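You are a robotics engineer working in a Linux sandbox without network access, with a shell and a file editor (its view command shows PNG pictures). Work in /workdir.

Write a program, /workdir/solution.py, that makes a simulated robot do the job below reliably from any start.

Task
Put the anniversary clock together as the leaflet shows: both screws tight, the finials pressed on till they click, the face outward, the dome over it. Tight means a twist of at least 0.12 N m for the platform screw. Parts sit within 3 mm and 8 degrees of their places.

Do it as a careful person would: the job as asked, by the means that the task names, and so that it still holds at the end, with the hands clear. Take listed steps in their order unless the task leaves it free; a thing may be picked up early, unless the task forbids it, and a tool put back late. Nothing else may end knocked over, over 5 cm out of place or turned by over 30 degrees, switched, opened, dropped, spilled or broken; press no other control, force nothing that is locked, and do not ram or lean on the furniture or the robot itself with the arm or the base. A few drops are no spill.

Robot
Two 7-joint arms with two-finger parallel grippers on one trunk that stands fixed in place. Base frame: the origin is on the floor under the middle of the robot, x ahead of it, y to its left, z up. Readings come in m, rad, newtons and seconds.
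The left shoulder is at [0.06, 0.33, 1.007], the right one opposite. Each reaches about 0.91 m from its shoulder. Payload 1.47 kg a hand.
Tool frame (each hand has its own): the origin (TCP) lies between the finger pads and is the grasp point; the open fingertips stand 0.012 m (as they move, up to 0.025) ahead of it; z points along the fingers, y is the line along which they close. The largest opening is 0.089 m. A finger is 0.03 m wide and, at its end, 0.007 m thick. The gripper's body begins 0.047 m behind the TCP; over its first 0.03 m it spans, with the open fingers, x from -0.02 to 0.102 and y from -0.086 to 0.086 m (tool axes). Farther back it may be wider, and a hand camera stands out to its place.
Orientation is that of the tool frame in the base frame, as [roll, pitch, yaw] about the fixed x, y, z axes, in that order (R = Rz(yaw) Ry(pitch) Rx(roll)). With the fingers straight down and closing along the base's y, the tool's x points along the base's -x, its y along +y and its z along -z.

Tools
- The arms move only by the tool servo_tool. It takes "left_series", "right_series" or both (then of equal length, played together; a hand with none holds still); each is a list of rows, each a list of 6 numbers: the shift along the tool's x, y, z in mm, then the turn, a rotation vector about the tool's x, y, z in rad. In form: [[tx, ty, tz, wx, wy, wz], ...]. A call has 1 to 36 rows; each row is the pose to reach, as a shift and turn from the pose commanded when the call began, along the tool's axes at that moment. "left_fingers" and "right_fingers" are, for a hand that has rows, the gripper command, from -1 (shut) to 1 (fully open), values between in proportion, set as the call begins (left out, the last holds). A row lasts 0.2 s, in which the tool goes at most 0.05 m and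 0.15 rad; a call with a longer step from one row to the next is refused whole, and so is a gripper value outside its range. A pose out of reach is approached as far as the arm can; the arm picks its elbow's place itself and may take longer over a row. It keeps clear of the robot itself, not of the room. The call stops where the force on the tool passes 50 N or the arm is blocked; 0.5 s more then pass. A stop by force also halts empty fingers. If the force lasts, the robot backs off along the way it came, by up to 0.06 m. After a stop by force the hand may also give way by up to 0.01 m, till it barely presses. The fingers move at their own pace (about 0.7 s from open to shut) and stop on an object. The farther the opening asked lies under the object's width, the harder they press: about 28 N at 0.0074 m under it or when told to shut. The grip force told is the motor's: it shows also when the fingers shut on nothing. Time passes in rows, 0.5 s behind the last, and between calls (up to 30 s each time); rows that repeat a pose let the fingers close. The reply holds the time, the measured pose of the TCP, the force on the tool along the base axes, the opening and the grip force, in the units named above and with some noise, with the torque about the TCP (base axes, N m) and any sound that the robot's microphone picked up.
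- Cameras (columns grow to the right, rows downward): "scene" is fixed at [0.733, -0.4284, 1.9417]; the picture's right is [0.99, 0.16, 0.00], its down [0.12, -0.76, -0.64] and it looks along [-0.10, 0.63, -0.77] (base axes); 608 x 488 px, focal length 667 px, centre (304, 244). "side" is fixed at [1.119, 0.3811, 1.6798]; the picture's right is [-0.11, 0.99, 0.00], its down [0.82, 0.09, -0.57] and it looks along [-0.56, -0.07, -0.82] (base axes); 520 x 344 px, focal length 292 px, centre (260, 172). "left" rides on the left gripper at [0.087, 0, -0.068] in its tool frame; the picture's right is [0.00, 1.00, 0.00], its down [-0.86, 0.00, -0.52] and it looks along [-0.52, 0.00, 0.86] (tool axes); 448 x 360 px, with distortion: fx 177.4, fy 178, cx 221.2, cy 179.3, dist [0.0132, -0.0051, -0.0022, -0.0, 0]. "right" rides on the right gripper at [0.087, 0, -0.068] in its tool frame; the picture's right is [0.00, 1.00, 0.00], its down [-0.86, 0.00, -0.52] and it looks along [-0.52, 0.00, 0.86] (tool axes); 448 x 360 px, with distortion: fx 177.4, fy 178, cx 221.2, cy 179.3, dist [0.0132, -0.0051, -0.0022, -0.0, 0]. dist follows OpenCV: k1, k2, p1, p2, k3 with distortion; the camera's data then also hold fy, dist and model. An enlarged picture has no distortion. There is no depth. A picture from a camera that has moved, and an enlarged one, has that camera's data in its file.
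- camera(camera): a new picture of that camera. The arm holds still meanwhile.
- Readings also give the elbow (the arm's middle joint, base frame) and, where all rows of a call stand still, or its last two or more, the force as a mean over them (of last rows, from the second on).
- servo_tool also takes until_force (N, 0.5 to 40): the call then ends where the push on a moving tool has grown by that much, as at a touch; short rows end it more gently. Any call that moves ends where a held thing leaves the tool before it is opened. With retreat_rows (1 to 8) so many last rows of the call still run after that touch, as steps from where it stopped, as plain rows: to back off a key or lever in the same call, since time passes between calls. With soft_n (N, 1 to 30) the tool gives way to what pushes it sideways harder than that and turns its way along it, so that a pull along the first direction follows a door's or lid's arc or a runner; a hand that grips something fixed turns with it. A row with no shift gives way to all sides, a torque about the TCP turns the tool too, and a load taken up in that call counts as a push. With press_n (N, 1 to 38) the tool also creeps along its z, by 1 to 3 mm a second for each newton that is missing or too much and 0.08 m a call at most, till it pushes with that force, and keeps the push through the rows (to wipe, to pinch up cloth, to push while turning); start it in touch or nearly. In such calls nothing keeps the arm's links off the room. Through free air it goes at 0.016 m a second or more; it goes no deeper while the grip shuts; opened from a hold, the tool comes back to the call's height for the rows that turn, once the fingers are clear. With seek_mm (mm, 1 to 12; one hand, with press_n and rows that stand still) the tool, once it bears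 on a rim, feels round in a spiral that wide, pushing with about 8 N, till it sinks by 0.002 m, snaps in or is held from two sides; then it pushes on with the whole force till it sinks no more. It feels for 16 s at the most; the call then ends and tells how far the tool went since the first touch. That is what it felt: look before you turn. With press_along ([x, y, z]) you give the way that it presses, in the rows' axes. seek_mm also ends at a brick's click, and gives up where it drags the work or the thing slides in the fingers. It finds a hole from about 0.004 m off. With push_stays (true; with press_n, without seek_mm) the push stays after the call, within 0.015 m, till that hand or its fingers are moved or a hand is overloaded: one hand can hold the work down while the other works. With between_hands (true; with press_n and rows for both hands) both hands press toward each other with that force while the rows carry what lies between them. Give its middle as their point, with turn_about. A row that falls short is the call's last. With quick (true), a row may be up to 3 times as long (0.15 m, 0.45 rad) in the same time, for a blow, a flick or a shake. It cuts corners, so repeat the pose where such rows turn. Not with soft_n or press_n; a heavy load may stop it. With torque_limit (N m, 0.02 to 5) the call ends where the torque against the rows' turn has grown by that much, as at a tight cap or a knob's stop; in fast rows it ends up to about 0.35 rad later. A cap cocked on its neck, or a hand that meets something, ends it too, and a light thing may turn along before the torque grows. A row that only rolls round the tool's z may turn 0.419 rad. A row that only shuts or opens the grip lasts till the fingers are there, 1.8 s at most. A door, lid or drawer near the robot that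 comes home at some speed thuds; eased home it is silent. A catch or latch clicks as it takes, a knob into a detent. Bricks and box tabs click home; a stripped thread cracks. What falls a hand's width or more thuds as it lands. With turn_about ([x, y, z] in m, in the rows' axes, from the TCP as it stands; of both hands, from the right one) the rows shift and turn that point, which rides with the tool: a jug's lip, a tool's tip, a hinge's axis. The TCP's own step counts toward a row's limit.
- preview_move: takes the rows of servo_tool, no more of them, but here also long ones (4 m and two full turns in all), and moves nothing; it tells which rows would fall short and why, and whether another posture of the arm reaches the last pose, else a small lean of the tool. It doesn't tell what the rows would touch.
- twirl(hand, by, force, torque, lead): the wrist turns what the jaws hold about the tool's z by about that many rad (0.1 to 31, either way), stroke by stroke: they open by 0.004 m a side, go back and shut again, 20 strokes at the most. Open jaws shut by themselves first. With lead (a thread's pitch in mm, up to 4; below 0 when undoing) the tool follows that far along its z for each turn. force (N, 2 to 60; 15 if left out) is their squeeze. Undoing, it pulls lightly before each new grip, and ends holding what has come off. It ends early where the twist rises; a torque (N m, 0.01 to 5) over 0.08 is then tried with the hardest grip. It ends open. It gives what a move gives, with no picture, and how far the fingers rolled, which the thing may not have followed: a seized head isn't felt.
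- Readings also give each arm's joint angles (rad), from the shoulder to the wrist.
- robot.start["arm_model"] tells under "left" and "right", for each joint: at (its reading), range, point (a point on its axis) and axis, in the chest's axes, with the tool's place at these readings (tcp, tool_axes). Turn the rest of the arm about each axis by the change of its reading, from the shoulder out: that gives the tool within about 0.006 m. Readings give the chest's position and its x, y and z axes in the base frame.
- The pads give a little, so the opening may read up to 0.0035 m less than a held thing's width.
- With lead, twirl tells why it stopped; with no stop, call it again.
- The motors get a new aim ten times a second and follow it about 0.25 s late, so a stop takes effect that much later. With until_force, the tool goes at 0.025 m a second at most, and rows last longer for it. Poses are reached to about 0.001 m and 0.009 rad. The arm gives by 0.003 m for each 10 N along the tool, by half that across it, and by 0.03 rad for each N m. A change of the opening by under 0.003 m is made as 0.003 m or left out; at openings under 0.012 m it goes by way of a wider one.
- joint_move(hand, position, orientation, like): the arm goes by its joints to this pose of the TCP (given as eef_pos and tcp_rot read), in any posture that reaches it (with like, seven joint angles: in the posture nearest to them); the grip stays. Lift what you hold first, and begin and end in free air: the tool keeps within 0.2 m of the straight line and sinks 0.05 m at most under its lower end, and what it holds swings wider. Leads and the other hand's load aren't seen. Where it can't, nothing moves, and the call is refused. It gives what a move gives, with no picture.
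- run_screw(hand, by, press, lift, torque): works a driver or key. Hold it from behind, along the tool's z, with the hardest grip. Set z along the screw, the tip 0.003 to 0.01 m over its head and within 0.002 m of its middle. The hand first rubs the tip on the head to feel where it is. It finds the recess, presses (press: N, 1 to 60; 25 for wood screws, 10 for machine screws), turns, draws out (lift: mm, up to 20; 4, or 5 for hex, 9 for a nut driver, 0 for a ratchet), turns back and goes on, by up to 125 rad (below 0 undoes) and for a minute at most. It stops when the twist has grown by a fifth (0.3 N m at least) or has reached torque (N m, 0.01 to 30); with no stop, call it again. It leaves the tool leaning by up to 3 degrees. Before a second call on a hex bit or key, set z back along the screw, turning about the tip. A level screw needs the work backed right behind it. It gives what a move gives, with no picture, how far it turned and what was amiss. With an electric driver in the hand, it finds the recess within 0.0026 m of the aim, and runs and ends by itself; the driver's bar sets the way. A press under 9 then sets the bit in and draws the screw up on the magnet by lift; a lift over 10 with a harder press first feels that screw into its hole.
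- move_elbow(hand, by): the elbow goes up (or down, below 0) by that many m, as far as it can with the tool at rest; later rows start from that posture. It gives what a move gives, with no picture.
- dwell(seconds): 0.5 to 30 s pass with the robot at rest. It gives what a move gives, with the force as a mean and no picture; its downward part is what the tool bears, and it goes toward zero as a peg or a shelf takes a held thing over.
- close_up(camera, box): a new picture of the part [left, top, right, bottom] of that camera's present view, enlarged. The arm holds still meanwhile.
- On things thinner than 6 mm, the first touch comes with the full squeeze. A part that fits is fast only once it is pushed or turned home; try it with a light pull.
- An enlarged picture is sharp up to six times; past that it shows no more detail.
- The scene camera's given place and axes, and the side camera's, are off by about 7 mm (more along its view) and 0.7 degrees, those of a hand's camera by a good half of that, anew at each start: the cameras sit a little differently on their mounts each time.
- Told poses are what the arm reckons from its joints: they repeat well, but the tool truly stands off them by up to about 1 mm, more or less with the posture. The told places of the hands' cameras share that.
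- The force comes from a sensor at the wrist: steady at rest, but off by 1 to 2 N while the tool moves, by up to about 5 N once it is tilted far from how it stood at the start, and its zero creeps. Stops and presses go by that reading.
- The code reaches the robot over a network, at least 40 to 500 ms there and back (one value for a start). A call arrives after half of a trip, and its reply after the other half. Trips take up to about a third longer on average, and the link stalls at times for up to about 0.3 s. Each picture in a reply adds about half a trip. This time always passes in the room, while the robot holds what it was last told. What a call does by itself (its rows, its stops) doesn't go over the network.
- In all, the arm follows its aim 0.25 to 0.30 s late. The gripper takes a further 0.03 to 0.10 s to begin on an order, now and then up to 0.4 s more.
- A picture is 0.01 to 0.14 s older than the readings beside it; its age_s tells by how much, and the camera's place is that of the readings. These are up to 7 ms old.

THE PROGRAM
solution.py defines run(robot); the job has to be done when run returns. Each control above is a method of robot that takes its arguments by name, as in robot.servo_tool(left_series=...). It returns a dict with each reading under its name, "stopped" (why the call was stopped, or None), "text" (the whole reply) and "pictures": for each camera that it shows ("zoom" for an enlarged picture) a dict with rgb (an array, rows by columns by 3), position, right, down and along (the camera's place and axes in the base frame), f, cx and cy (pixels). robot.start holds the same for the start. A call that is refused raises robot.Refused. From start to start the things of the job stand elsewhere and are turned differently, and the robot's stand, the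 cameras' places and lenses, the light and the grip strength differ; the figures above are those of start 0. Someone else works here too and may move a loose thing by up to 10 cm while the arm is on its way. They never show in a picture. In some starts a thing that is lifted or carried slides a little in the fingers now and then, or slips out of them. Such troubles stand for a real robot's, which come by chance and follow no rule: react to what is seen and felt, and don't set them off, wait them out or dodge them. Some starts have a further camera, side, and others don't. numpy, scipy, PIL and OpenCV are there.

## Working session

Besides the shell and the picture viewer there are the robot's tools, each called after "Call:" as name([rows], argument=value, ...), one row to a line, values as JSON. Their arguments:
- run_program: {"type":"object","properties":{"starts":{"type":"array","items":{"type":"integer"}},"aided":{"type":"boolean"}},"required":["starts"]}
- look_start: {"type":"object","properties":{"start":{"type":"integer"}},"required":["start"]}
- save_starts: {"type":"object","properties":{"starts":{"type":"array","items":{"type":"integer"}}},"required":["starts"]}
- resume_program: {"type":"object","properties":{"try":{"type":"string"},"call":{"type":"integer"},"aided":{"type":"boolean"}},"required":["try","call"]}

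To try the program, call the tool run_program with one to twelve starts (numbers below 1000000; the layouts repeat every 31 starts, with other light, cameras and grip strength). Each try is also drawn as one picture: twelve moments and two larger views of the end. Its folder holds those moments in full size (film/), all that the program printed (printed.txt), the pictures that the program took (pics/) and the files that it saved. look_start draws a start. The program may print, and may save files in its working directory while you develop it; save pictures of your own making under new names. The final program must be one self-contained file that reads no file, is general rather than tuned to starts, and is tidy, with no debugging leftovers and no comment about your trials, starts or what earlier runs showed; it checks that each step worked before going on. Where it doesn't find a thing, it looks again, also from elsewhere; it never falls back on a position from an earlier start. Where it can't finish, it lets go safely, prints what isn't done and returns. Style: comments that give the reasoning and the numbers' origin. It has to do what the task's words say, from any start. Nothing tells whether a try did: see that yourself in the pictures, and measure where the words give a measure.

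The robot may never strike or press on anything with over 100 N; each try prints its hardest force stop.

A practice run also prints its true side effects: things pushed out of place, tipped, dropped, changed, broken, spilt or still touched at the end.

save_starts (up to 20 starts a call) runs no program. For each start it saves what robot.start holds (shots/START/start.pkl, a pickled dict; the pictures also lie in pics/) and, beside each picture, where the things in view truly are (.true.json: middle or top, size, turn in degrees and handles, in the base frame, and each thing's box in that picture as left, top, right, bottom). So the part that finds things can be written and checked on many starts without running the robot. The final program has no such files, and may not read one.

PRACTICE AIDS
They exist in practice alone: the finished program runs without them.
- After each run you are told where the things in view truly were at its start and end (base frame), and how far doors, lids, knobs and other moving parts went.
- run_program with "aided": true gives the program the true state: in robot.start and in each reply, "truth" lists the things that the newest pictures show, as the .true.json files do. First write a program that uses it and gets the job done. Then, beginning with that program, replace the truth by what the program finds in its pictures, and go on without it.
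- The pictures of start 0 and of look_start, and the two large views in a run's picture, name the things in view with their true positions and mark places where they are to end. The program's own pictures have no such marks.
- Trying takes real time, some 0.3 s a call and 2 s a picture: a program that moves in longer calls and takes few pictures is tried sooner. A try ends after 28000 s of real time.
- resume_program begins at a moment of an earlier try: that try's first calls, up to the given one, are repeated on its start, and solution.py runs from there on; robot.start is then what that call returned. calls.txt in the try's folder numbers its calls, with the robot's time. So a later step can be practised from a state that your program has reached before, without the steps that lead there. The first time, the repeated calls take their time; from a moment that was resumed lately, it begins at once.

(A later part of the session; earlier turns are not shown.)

View /tmp/a.png

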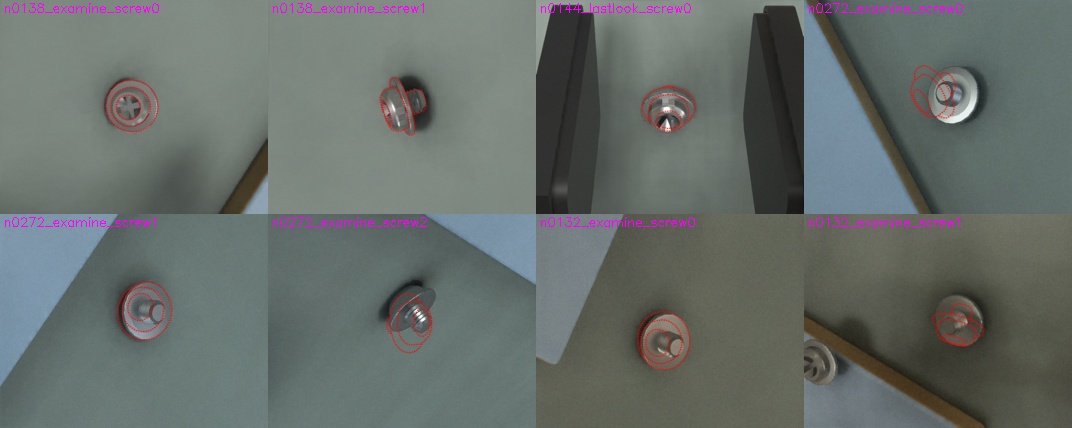

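```bash
cd /workdir; ls; wc -l src/*.py
```

```text
dev
pics
runs
shots
solution.py
src
start0
   100 src/a_geom.py
    87 src/b_solid.py
   196 src/c_models.py
   246 src/d_vision.py
   222 src/e_arm.py
   450 src/f_world.py
   274 src/g_find.py
   574 src/h_hands.py
   683 src/i_job.py
  2832 total
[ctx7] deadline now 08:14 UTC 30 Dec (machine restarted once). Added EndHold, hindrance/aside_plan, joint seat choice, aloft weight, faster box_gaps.
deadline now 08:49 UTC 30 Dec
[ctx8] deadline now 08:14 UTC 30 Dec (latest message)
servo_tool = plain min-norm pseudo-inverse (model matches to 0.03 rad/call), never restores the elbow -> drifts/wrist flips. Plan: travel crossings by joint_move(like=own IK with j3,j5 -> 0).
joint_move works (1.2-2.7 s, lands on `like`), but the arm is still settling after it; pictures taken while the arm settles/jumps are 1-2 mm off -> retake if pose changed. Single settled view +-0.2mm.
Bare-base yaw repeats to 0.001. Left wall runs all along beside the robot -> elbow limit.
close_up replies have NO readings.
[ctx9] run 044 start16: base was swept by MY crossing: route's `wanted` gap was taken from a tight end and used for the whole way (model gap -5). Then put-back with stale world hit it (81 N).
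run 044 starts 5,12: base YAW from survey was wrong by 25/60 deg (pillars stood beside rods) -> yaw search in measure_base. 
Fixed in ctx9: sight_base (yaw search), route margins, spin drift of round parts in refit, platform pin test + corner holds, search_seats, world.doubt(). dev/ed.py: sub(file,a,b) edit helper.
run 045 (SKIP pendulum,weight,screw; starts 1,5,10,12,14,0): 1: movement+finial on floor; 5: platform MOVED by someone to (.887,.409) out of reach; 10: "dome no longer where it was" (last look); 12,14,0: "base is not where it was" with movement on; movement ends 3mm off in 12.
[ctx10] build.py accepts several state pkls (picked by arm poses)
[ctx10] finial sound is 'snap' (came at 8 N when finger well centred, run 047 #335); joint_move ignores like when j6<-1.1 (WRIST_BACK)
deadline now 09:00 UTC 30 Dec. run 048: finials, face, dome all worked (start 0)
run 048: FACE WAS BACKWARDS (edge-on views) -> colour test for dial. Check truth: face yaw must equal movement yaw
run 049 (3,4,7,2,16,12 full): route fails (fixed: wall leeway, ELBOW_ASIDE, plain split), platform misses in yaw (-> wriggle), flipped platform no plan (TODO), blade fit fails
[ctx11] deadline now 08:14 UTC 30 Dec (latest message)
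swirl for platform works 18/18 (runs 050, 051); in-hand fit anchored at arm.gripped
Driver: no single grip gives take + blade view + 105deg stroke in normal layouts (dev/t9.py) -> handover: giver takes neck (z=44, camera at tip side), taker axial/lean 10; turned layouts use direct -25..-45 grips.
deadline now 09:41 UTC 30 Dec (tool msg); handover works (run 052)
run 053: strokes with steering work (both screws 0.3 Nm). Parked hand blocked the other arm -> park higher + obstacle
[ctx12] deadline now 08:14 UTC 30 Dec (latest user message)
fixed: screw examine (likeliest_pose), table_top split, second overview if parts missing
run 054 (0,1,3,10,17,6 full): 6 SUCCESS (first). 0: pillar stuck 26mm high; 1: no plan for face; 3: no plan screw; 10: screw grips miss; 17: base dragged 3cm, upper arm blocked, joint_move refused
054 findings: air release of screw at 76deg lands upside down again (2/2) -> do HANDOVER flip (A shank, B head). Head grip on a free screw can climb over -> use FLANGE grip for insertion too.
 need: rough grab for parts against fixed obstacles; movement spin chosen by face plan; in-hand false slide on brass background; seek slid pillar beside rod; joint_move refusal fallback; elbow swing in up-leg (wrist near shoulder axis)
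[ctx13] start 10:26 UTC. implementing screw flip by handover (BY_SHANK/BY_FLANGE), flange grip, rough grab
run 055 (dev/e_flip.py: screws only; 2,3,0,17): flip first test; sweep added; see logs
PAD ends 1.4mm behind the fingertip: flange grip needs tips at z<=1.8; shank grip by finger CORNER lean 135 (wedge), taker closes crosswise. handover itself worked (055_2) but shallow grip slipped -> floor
```

```bash
cd /workdir; cat src/i_job.py
```

```text
# ---------------------------------------------------------------- the job

class Seat:
    """Where a part goes on its host, and how far above that place it meets its socket, pin or rod (mm)."""

    def __init__(self, name, host, place, entry, clear=None):
        self.kind, self.host, self.offset = KINDS[name], host, shift(*np.array(place) * MM)
        self.entry, self.clear = entry * MM, (clear or entry) * MM    # from clear up it can move sideways
        self.release = SHANK * MM - 0.6 * MM if name == "screw" else 0.0    # a screw is let go before it is in
        self.thing, self.snug, self.tight = None, False, False


def leaflet_steps():
    platform = PLINTH + PILLAR_HEIGHT
    return [Seat("pendulum", "base", (0, 0, PLINTH), 7),
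            *[Seat("weight", "pendulum", (x * ARM_PIN, y * ARM_PIN, ARM_TOP), 13.3)
              for x, y in ((1, 1), (-1, -1), (1, -1), (-1, 1))],
            *[Seat("pillar", "base", (s * ROD, 0, PLINTH), ROD_TOP - PLINTH) for s in SIDES],
            Seat("platform", "base", (0, 0, platform), ROD_TOP - platform),
            *[Seat("screw", "base", (s * ROD, 0, platform + PLATFORM_THICK - SHANK), SHANK) for s in SIDES],
            Seat("movement", "platform", (0, 0, PLATFORM_THICK), 8.3),
            *[Seat("finial", "movement", (s * 17, 2, CASE_TOP), 6.5) for s in SIDES],
            Seat("face", "movement", (0, -13, 3), 18.3),
            Seat("dome", "base", (0, 0, LEDGE), PLINTH - LEDGE, 150)]


def laid_level(thing):
    """The same pose for a round part, spun so that its y axis is level: pads then close level on it too."""
    T = thing.pose
    if thing.kind.round and abs(T[2, 2]) < 0.9995:
        return frame(T[:3, 3], T[:3, 2], UP)
    return T


class Planner(Scout):
    def __init__(self, robot):
        super().__init__(robot)
        self.seats = leaflet_steps()
        self.screws = [seat for seat in self.seats if seat.kind.name == "screw"]
        self.cradle = None    # how the screwdriver lay on its board
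        self.detours = 0      # since a part was last fitted; each makes the next one less welcome
        self.latest = None    # the plan being carried out

    def host(self, seat):
        return next((other.thing for other in self.seats if other.kind.name == seat.host), self.base)

    def goal(self, seat):
        return self.host(seat).pose @ seat.offset

    def takes(self, arm, thing, grips, skew=0.0):
        """With a skew, the fingers come wider open and turned by that much, and swing the part round as they close."""
        about, poses = shift(*thing.middle), laid_level(thing) @ thing.kind.symmetry
        poses = np.concatenate([about @ turn(z=yaw) @ inv(about) @ poses for yaw in {skew, -skew}])
        spare = OPEN_BY + 1.4 * min(thing.solid.radius, 0.025) * np.sin(skew)
        return Stances(arm, self.room(arm, [thing]), grips, poses, 0.04, spare, 10 * skew)

    def puts(self, arm, things, seat):
        # From low down the camera sees neither pin nor hole.
        grips = [g for g in seat.kind.grips if not g.point[0] and g.camera_high and (seat.kind.name != "screw" or g.axial)]
        turns = spins(2) if seat.kind.name == "movement" else seat.kind.symmetry
        poses, costs = raised(self.goal(seat), seat.release) @ turns, 0.0
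        if seat.kind.name == "movement":
            # It fits either way round; but with its front turned right away, the wrist can't bring the face round to it.
            for face in self.loose(KINDS["face"]):
                away = unit((poses[0, :3, 3] - self.nearer_arm(face.middle).shoulder) * [1, 1, 0])
                costs = np.where(-poses[:, :3, 1] @ away > 0.7, np.inf, 0)
        return Stances(arm, self.room(arm, things), grips, poses, seat.clear + 0.025, LET_GO_BY, costs)

    def spots(self, thing, arms, away_from):
        """Free, flat places on the table where these arms work at ease, and their costs."""
        world = self.world
        radius = max(lengths(apply(rest, thing.solid.points)[:, :2]).max() for rest in thing.kind.rests)
        # Clear of the walls, and no nearer to the table's edge than the boards are: a round part may roll.
        grid = np.array(list(itertools.product(np.arange(radius - 0.6, 0.6 - radius, 0.01),
                                               np.arange(radius - 0.13, 0.25, 0.01), [0])))
        places, rim = apply(world.centre, grid), ConvexHull(world.top).equations
        places[:, 2] = world.ground(places)
        points = Room(world, [thing]).fine
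        room = cKDTree(points[:, :2]).query(places[:, :2])[0] - radius
        tall = cKDTree(points[points[:, 2] > world.table + 0.05, :2]).query(places[:, :2])[0] - radius
        cost = (10 * np.maximum(0.04 - room, 0) + 8 * np.maximum(0.11 - tall, 0) + 5 * np.maximum(-0.06 - grid[:, 1], 0)
                + 10 * np.maximum(np.abs(grid[:, 0]) - 0.4, 0) + 0.5 * lengths(places - thing.middle))
        cost[(room < 0.006) | ((places[:, :2] @ rim[:, :2].T + rim[:, 2]).max(1) > -radius - 0.02)] = np.inf
        for arm in arms:
            cost += 12 * np.maximum(lengths((places - arm.shoulder)[:, :2]) - 0.62 - 2 * radius, 0)
        for other in away_from:    # and off the side from which a hand comes to it
            near = other.middle + np.outer([0, 0.06, 0.12], unit(self.nearer_arm(other.middle).shoulder - other.middle))
            apart = lengths((places[:, None] - near)[..., :2]).min(1)
            cost += 15 * np.maximum(0.06 + 2 * radius + 0.8 * other.solid.radius - apart, 0)
        if away_from:
            cost[lengths((places - thing.middle)[:, :2]) < 0.05] = np.inf
        chosen = []
        for i in np.argsort(cost):
            if len(chosen) < 6 and np.isfinite(cost[i]) and all(norm(places[i] - places[k]) > 0.035 for k in chosen):
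                chosen.append(i)
        return places[chosen], cost[chosen]

    @staticmethod
    def handier_rests(thing):
        """The ways to set a part down that are no worse than its present one, and their costs."""
        kind, now = thing.kind, thing.kind.nearest_rest(thing.pose)
        rests = [(rest, 2.5 * k) for k, rest in enumerate(kind.rests[:now + 1])]
        # The fingers are 31 mm wide, so a small part that is turned far over hangs clear of the table and is let go there.
        if kind.name == "weight" and now:
            rests += [(raised(kind.rests[0], height * MM), height / 8) for height in (5, 8)]
        return rests

    def layings(self, arm, thing, grips, rests, fitter, away_from):
        """The stances for setting a part down on a free spot, in one of these rests."""
        options = [(thing.pose, np.inf)]
        for place, cost in zip(*self.spots(thing, {arm, fitter}, away_from)):
            to_fitter = unit((fitter.shoulder - place) * [1, 1, 0])
            for (rest, more), yaw, flip in itertools.product(rests, ROUND, spins(min(len(thing.kind.symmetry), 2))):
                pose = shift(*place) @ yaw @ rest @ flip
                # A part that leans or lies is easiest to take with its top toward the shoulder.
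                askew = norm(pose[:2, 2]) - pose[:3, 2] @ to_fitter
                unchanged = angle(pose[:3, 2], thing.pose[:3, 2]) < 0.4 and norm(place - thing.middle) < 0.07
                options.append((pose, cost + more + 0.6 * askew + 4 * unchanged))
        poses, costs = map(np.array, zip(*options))
        return Stances(arm, self.room(arm, [thing]), grips, poses, 0.03, LET_GO_BY, costs)

    def staging_plan(self, arm, thing, fitter, away_from=()):
        """Set the part down in a handier rest, or at least at a handier place."""
        kind, plan = thing.kind, Plan()
        if thing.solid is SCREW and thing.pose[2, 2] < -0.9 and not away_from:
            plan = best_plan(thing, self.takes(arm, thing, BY_SHANK))
            plan.passes_to = best_plan(thing, self.layings(self.other(arm), thing, BY_FLANGE, self.handier_rests(thing)[:2], fitter, ()))
            plan.cost += plan.passes_to.cost / 4    # there is no other way, so it need not be handy
            if plan.cost < 6:
                return plan
        puts = self.layings(arm, thing, kind.grips, self.handier_rests(thing), fitter, away_from)
        swings = abs(thing.pose[2, 2]) < 0.99 if kind.round else kind.name != "platform"    # that one is too long
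        for skew in (0, 0.3, 0.55):
            if plan.cost > puts.bound.min() + 10 * skew + 2 and (not skew or swings):
                plan = cheapest([plan, best_plan(thing, self.takes(arm, thing, kind.grips, skew), puts)])
        if plan.cost > 12 and thing.solid.radius < 0.06:
            plan = cheapest([plan, self.rough_plan(arm, thing, fitter, away_from)])
        return cheapest([Plan(), plan])

    def rough_plan(self, arm, thing, fitter, away_from):
        """Get hold of a part anyhow, and bring it into the open."""
        points = apply(thing.pose, thing.solid.points)
        grips = [grip for floor in set(self.world.ground(points)) for grip in rough_grips(thing, floor)]
        if not grips:
            return Plan()
        as_it_lies = shift(*-thing.middle[:2], MM - points[:, 2].min()) @ thing.pose
        return best_plan(thing, Stances(arm, self.room(arm, [thing]), grips, thing.pose[None], 0.04, OPEN_BY),
                         self.layings(arm, thing, grips, [(as_it_lies, 3)], fitter, away_from))

    def plan(self, arms, things, seats):
        """The next carry. Of like parts the most awkward goes first, while it still has the choice of seats.

        It goes straight to a seat if that is nearly as easy as the seat allows; else it is set down for a better grip.
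        """
        puts = {(arm, seat): self.puts(arm, things, seat) for arm in self.arms for seat in seats}
        ideal, plans = cheapest(best_plan(None, put) for put in puts.values()), []
        for thing in things:
            takes = {arm: self.takes(arm, thing, puts[arm, seats[0]].grips) for arm in arms}
            plan = cheapest(best_plan(thing, takes[arm], puts[arm, seat], seat=seat) for arm in arms for seat in seats)
            if ideal.arm and plan.cost > ideal.cost + 2 + self.detours:
                detour = cheapest(self.staging_plan(arm, thing, ideal.arm) for arm in arms)
                detour.cost += ideal.cost + 1
                plan = detour if detour.cost + self.detours < plan.cost else plan
            plans.append(plan)
        plan = max(plans, key=lambda plan: plan.cost if plan.arm else 0)
        self.note("plan", seats[0].kind.name, ideal.arm and ideal.arm.name, ideal.cost, plan.arm and plan.arm.name, plan.cost,
                  "direct" if plan.seat else "staged", plan.grip and to_row(inv(plan.grip.pose)) * 1000)
        return plan

    def aside_plan(self, arms, thing, wanted):
        """Out of the way of the wanted part above all, and of the clock and the other loose parts."""
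        others = [other for other in self.world.parts if not other.host and other is not thing]
        return cheapest(self.staging_plan(arm, thing, arm, [wanted] + others) for arm in arms)

    def hindrance(self, thing, planning, cost):
        """A loose neighbour that, put aside, makes a plan much cheaper; alone if possible, else as the first of several."""
        parts = self.world.parts
        near = sorted((other for other in parts if not other.host and other not in (self.base, thing)),
                      key=lambda other: norm((other.middle - thing.middle)[:2]) - 1.8 * other.solid.radius)[:3]
        asides = [plan for other in near for plan in [self.aside_plan(self.arms, other, thing)] if plan.arm]
        for gone, aside in itertools.product(([], [plan.thing for plan in asides]), asides):
            self.world.parts = [other for other in parts if other not in gone + [aside.thing]]
            self.world.parts.append(part(aside.thing.kind.name, aside.put))
            freed = planning(self.arms, [thing]).cost
            self.world.parts = parts
            self.note("without", aside.thing.kind.name, len(gone), cost, freed)
            if freed < cost - 3:
                return aside.thing
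        return None

    def driver_plan(self, arms, driver):
        """How to take the driver and give it a stroke on each screw that is still to be tightened; with one hand if it can."""
        def strokes(arm, grips):
            return [Strokes(arm, self.room(arm, [driver]), grips, raised(self.goal(seat), 0.006) @ ROUND, 0.012, 0)
                    for seat in self.screws if not seat.tight]

        # With the camera on the handle's side, the handle would hide the blade.
        grips, plans = [g for g in driver.kind.grips if g.camera_high and g.pose[2, 0] < 0], []
        for arm in arms:
            passing = best_plan(driver, self.takes(arm, driver, BY_NECK))
            passing.passes_to = best_plan(driver, *strokes(self.other(arm), FROM_BEHIND))
            passing.cost += passing.passes_to.cost + 1
            plans += [passing, best_plan(driver, self.takes(arm, driver, grips), *strokes(arm, grips))]
        plan = cheapest([Plan()] + plans)
        self.note("plan driver", plan.arm and plan.arm.name, plan.cost, plan.passes_to and plan.passes_to.cost, plan.grip and to_row(inv(plan.grip.pose)) * 1000)
        return plan

    def sweep_plan(self, thing):
        """A straight push with the shut fingers that brings a hemmed-in part into the open: arm, first and last pose."""
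        world, best, (boxes, corners) = self.world, (np.inf, None), hand_shape(0.0)
        points, others = apply(thing.pose, thing.solid.cloud), cKDTree(Room(world, [thing]).fine)
        floor, rooms = world.ground(points).min(), {arm: self.room(arm, [thing]) for arm in self.arms}
        for arm, way in itertools.product(self.arms, ROUND[:, :3, 0]):
            # It must stay on its level, and not be driven into anything.
            passed, across = [points + s * way for s in (0.005, 0.01, 0.02, 0.03, 0.04)], np.cross(UP, way)
            free = [others.query(moved)[0].min() for moved in passed]
            if np.diff([others.query(points)[0].min()] + free)[:2].min() < -MM or (world.ground(passed) != floor).any():
                continue
            for spin, lean, aside, height in itertools.product(spins(4), (0, 0.3, 0.6), (0, 4, -4, 8, -8), (2, 5)):
                z = np.sin(lean) * unit((thing.middle - arm.shoulder) * [1, 1, 0]) - np.cos(lean) * UP
                T = frame(thing.middle + aside * MM * across, z, way) @ spin @ shift(z=-fingertip(0))
                T = raised(T, floor + height * MM - apply(T, corners)[:, 2].min())
                path = [shift(*s * way) @ T for s in np.arange(-thing.solid.radius - 0.02, 0.021, 0.008)]
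                path = [raised(path[0], 0.04), raised(path[0], 0.02)] + path
                cost = (arm.strain(np.array(path)).max() + 2 * lean + abs(aside) / 8 + height / 8
                        + tightness(min(free[2:]), 0.02, 0.003))
                if cost < best[0] and box_gaps(points, T, boxes[:1], 1)[0] < -2 * MM:
                    cost += tightness(min(min(rooms[arm].gap(P, boxes, corners)) for P in path), 4 * MM, MM)
< truncated lines 229-417 >
        """
        well_on, touched, unloaded = max(seat.entry - 0.004, 1.5 * MM), False, arm.reading("force")[2]
        for force in (4, 9):
            poses = [arm.aim]
            for height, step in ((seat.entry - 0.004, 1.2 * MM), (0.002, 5 * MM), (-0.004 - 0.0003 * force, MM)):
                if height < self.short_by(arm, tool) - MM:
                    poses += between(poses[-1], tool(height), step)
            touched = bool(arm.play(poses[1:], until_force=force)) or touched
            self.note("lowered", touched, (arm.pose[:3, 3] - tool(0)[:3, 3]) * 1000, arm.reading("force"))
            # After a touch the arm gives way a little, so a seated part reads up to 1.5 mm high.
            if self.short_by(arm, tool) < min(well_on, 2.2 * MM):
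                return touched
            if seat.kind.name == "platform":    # a firm push on one end would only tilt it between the pads
                return self.swirl(arm, seat, tool, unloaded)
        if self.short_by(arm, tool) > well_on:
            why = arm.play([arm.aim] * 2, press_n=8, seek_mm=2, press_along=[float(v) for v in -arm.pose[2, :3]])
            self.note("sought", why, (arm.pose[:3, 3] - tool(0)[:3, 3]) * 1000, arm.reading("force"))
        # Farther aside than the seek goes, it has slid down beside its pin.
        return self.short_by(arm, tool) < well_on and norm((arm.pose - tool(0))[:2, 3]) < 3 * MM

    def swirl(self, arm, seat, tool, unloaded):
        """The platform has to meet both rods at once. Under a light push it is led round and turned to and fro."""
        seated = max(seat.entry / 2, self.short_by(arm, tool) - 0.85 * seat.entry)
        for radius in (0.6, 1.0, 1.4, 1.0):
            middle = raised(tool(0) @ arm.held[1], self.short_by(arm, tool))
            poses = [shift(*radius * MM * level(way)) @ middle @ turn(z=0.014 * radius * np.sin(2.5 * way)) @ inv(arm.held[1])
                     for way in np.linspace(0, 4 * np.pi, 24)]
            arm.play(poses, press_n=max(unloaded + 3, 1), press_along=[float(v) for v in -arm.pose[2, :3]])
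            self.note("swirled", radius, (arm.pose[:3, 3] - tool(0)[:3, 3]) * 1000, arm.reading("force"), unloaded)
            if self.short_by(arm, tool) < seated:
                return True
        return False

    def press_home(self, seat):
        """Press on the finial's point with the end of a finger, harder and harder, till it clicks."""
        point = np.array([0, 0, FINIAL.high[2]])
        grips = [Grip(shift(*point) @ turn(y=np.pi + lean) @ shift(0, s * FINGER_END, -fingertip(0)), point, 0, 8 * abs(lean))
                 for lean in (0, 0.1, -0.1, 0.2, -0.2) for s in SIDES]
        plan = cheapest(best_plan(None, Stances(arm, self.room(arm, [seat.thing]), grips, self.goal(seat) @ ROUND, 0.012, 0))
                        for arm in self.arms)
        if not plan.arm:
            raise Trouble("no hand reaches the finial")
        arm, spin = plan.arm, inv(self.goal(seat)) @ plan.put

        def tool(height):
            return raised(self.goal(seat) @ spin @ plan.grip.pose, height)

        self.travel(arm, tool(0.02), tool(0.012), opening=0)
        self.measure_host(arm, seat)
        self.move(arm, tool(0.012), tool(0.008), step=0.004)
        self.link.sounds = ""
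        arm.go(tool(-0.003), step=MM, until_force=2)
        self.note("touched", plan.cost, (arm.pose[:3, 3] - tool(0)[:3, 3]) * 1000, arm.reading("force"), arm.opening)
        # Under load the arm gives sideways too, which would cock the finial on its pin; so each step steers back.
        end, pushed = apply(inv(plan.grip.pose), point), np.zeros(3)
        first = apply(arm.pose, end)
        for k in range(1, 30):
            drift = apply(arm.pose, end) - first
            if self.link.clicked or arm.reading("force")[2] > 43 or norm(drift) > 4 * MM:
                break
            step = np.r_[pushed[:2] / (k + 1) - drift[:2], -0.7 * MM]
            arm.nudge(step)
            pushed += step
            self.note("pressed", pushed * 1000, (apply(arm.pose, end) - first) * 1000, arm.reading("force"))
        arm.nudge(0.002 * UP - pushed)
        self.move(arm, raised(arm.aim, 0.025), step=0.008)
        seat.snug = self.link.clicked
        self.confirm(arm, seat)

    def confirm(self, arm, seat):
        """See that the part has come to sit in its place; if not, it counts as loose again."""
        thing, views = seat.thing, []
        for prior in (belief([0.001, 0.001, 0.001, 0.02, 0.02, 0.03]), FREE, FREE):
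            views.append(self.look(arm, thing.middle, thing.solid.radius, views) if views
                         else self.snap(arm, thing.middle, thing.solid.radius + 0.008))
            pose, share = self.refit(thing, views, prior, 2 * MM)
            off, tilt = norm(apply(pose, thing.solid.middle) - thing.middle), angle(pose[:3, 2], thing.pose[:3, 2])
            self.note("confirm", thing, pose, views[-1:], share, to_row(inv(thing.pose) @ pose) * 1000)
            if thing.solid is DOME:    # its height hardly shows from above, but was felt
                off = norm((pose - thing.pose)[:2, 3])
            if share > 0.4 and off < 2.2 * MM and (tilt < 0.06 or thing.solid is WEIGHT) and (
                    thing.solid is not PLATFORM or all(self.sight_mark(arm, screw) is not None for screw in self.screws)):
                return
        thing.pose, thing.host, seat.thing = pose, None, None
        if share < 0.4:
            raise Trouble(f"the {seat.kind.name} has not stayed in its place")

    # ------------------------------------------------------------ the screws

    def stand(self, arm, seat, tool):
        """Stand the screw in the mouth of its rod; it goes in by a millimetre or so, and must then be turned."""
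        touched = arm.go(tool(-0.001), step=0.8 * MM, until_force=3)
        self.note("stood", bool(touched), (arm.pose[:3, 3] - tool(0)[:3, 3]) * 1000, arm.reading("force"))
        return touched and self.short_by(arm, tool) < SHANK * MM + 1.2 * MM

    def run_down(self, seat):
        """Turn the screw with the fingertips till its flange meets the platform."""
        top, along = apply(self.goal(seat), [0, 0, SHANK * MM]), self.goal(seat)[:3, 0]
        arm, T = min(((arm, frame(top, -UP, s * along)) for arm in self.arms for s in SIDES),
                     key=lambda pair: pair[0].strain(raised(pair[1], 0.04), 1) + norm(pair[0].pose[:3, 3] - top))

        def tool(height, opening):
            return raised(T, height + fingertip(opening))

        # The head's straight flank is only 2 mm high, so the tips first feel for the platform beside it.
        self.travel(arm, tool(0.03, 0.018), tool(0.012, 0.018), opening=0.018)
        self.move(arm, tool(0.004, 0.018), step=0.004)
        why = arm.go(tool(-0.003, 0.018), step=0.8 * MM, until_force=2)
        floor = (arm.pose[:3, 3] - tool(0, arm.opening)[:3, 3])[2]
        self.note("platform at", bool(why), floor * 1000, arm.opening, arm.reading("force"))
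        self.move(arm, tool(floor + 0.01, 0.009), tool(floor + 0.0034, 0.009), step=0.004)
        arm.grip(0)
        self.note("head", arm.opening, (arm.pose[:3, 3] - tool(floor, arm.opening)[:3, 3]) * 1000, arm.reading("force"))
        if abs(arm.opening - 0.009) > 1.5 * MM:
            seat.thing.host = seat.thing = None
            raise Trouble("the screw does not stand in its hole")
        for _ in range(7):
            why = arm.use("twirl", hand=arm.name, by=2 * np.pi, lead=0.8, force=20, torque=0.05)
            self.note("twirled", why, arm.opening, (arm.pose[:3, 3] - tool(floor, 0.009)[:3, 3]) * 1000, arm.twist(arm.pose))
            if why:
                break
        arm.grip(0.018)
        self.move(arm, raised(arm.aim, 0.01), raised(arm.aim, 0.04), step=0.015)
        seat.snug = bool(why)

    def tighten(self):
        plan = self.take(self.loose(KINDS["screwdriver"]), lambda arms, things: self.driver_plan(arms, things[0]))
        loose = [seat for seat in self.screws if not seat.tight]
        for seat, start in zip(loose, plan.poses[-len(loose):]):
            self.drive(plan.arm, seat, start)
        self.put_back(plan.arm)

    def stowed(self):
        home = self.world.boards[1].pose @ self.cradle
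        return any(norm(driver.middle - apply(home, driver.solid.middle)) < 0.015
                   and angle(driver.pose[:3, 2], home[:3, 2]) < 0.25 for driver in self.loose(KINDS["screwdriver"]))

    def stow(self):
        plan = self.take(self.loose(KINDS["screwdriver"]), lambda arms, things: self.stowing_plan(arms, things[0]))
        self.set_down(plan.arm, plan.put)

    @staticmethod
    def load_on_tip(arm):
        """Force and torque at the driver's tip in the tool's axes, in which the sensor's bias stays the same."""
        force, torque = (arm.reading(key) @ arm.pose[:3, :3] for key in ("force", "ft_torque"))
        return np.r_[force, torque - np.cross(arm.held[1][:3, 3], force)]

    def feel_length(self, arm, seat, tool):
        """One camera doesn't tell how far the tip stands out; a touch on the platform beside the screw does."""
        beside = shift(*0.35 * (self.base.pose - self.goal(seat))[:2, 3]) @ tool((SHANK * MM - SCREW.high[2]))
        self.move(arm, raised(beside, 0.016), raised(beside, 0.007), step=0.008)
        unloaded = arm.reading("force")[2]
        if not arm.go(raised(beside, -0.007), step=MM, until_force=2):
            raise Trouble("the driver's tip does not meet the platform")
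        arm.play([arm.aim] * 6, press_n=max(unloaded + 3, 1), press_along=[float(v) for v in -arm.pose[2, :3]])
        longer = (arm.pose - beside)[2, 3]
        self.note("length", longer * 1000, arm.reading("force"), unloaded)
        arm.held = arm.held[0], arm.held[1] @ shift(z=-longer)
        self.move(arm, raised(arm.aim, 0.016), step=0.006)

    def drive(self, arm, seat, start):
        spin = inv(raised(self.goal(seat), 0.006)) @ start

        def tool(height):
            return raised(self.goal(seat) @ spin @ inv(arm.held[1]), SCREW.high[2] + height)

        self.travel(arm, tool(0.03), tool(0.012))
        self.sight_blade(arm)
        self.measure_host(arm, seat)
        self.feel_length(arm, seat, tool)
        for _ in range(5):
            for _ in range(2):
                self.move(arm, tool(0.012))
                self.sight_blade(arm)
            self.aim_at(arm, [seat])
            self.line_up(arm, tool(0.003))
            self.link.call("dwell", seconds=1)
            zero = self.load_on_tip(arm)
            arm.go(tool(-0.006), step=MM, until_force=3)
            seat.tight = self.stroke(arm, apply(self.goal(seat), [0, 0, SCREW.high[2]]), zero)
            self.move(arm, raised(arm.aim, 0.006), raised(arm.aim, 0.016), step=0.004)
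            if seat.tight:
                return
        raise Trouble("the screw does not get tight")

    def stroke(self, arm, head, zero):
        """Press the tip on the head and turn. Within a quarter turn its wings drop in; then the twist must rise."""
        tip, axis = arm.held[1][:3, 3], arm.held[1][:3, 2]
        unloaded = (arm.pose[:3, :3] @ zero[:3])[2]
        for press, step in [(3, 0), (6, 0), (9, 0)] + [(9, 0.13)] * 14:
            off = apply(arm.pose, tip) - head
            if norm(off[:2]) > 3.5 * MM or off[2] < -6 * MM:
                return False
            # Under load the arm gives sideways, which would swing the driver between the pads; so each step steers back.
            row = np.r_[-0.8 * (off * [1, 1, 0]) @ arm.pose[:3, :3] / MM, -step * axis]
            arm.use("servo_tool", **{f"{arm.name}_series": [(row * k / 3).tolist() for k in (1, 2, 3)]},
                    press_n=max(unloaded + press, 1), press_along=(-axis).tolist(), turn_about=tip.tolist(), push_stays=True)
            self.note("stroke", (apply(arm.pose, tip) - head) * 1000, self.load_on_tip(arm)[:3] - zero[:3], (self.load_on_tip(arm) - zero)[3:] @ axis)
            # Well over the 0.12 N m asked for; at 0.3 N m the whole clock would begin to turn.
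            if (self.load_on_tip(arm) - zero)[3:] @ axis > 0.21:
                return True
        return False


class Job(Fitter):
    TRIES = 9    # for each step; a part may need three carries even when nothing goes wrong

    def undone(self):
        """What is still to do, in the leaflet's order: (words, action)."""
        for name, like in itertools.groupby(self.seats, lambda seat: seat.kind.name):
            like = list(like)
            free = [seat for seat in like if not seat.thing]
            for number, seat in enumerate(like, 1):
                if seat.thing and not seat.snug and name == "screw":
                    yield f"run down screw {number}", functools.partial(self.run_down, seat)
                if seat.thing and not seat.snug and name == "finial":
                    yield f"press finial {number} home", functools.partial(self.press_home, seat)
            if free:
                yield f"fit the {name} ({len(free)} to go)", functools.partial(self.bring, free)
            if name == "screw" and not all(screw.tight for screw in self.screws):
                yield "tighten the screws", self.tighten
        if self.cradle is not None and not self.stowed():
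            yield "put the screwdriver back", self.stow

    def work(self):
        """After any trouble the hands are freed and the table is surveyed anew; if it goes on, from other sides."""
        tries, troubles, surveyed = collections.Counter(), 0, False
        for words, action in iter(lambda: next(self.undone(), None), None):
            tries[words] += 1
            if tries[words] > self.TRIES:
                return
            self.note("step", words)
            self.latest = None
            try:
                if not self.world:
                    self.glance()
                if not surveyed:
                    self.survey(afresh=troubles > 1)
                    surveyed = True
                action()
                troubles = 0
            except Trouble as trouble:
                print(f"While trying to {words}: {trouble}.")
                troubles, surveyed = troubles + 1, False
                if isinstance(trouble, Stuck) and self.latest:    # next time, rather with another lean of the hand
                    for grip in self.latest.thing.kind.grips:
                        grip.cost += 0.7 * (angle(grip.pose[:3, 2], self.latest.grip.pose[:3, 2]) < 0.1)
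                if self.world:
                    self.free_hands()

    def finish(self):
        if self.world:
            self.free_hands()
            for arm in self.arms:
                with contextlib.suppress(Trouble):
                    self.park(arm)
        left = [words for words, _ in self.undone()]
        print("Not done: " + "; ".join(left) + "." if left else "The clock is put together.")


def run(robot):
    job = Job(robot)
    try:
        job.work()
    finally:
        job.finish()
```

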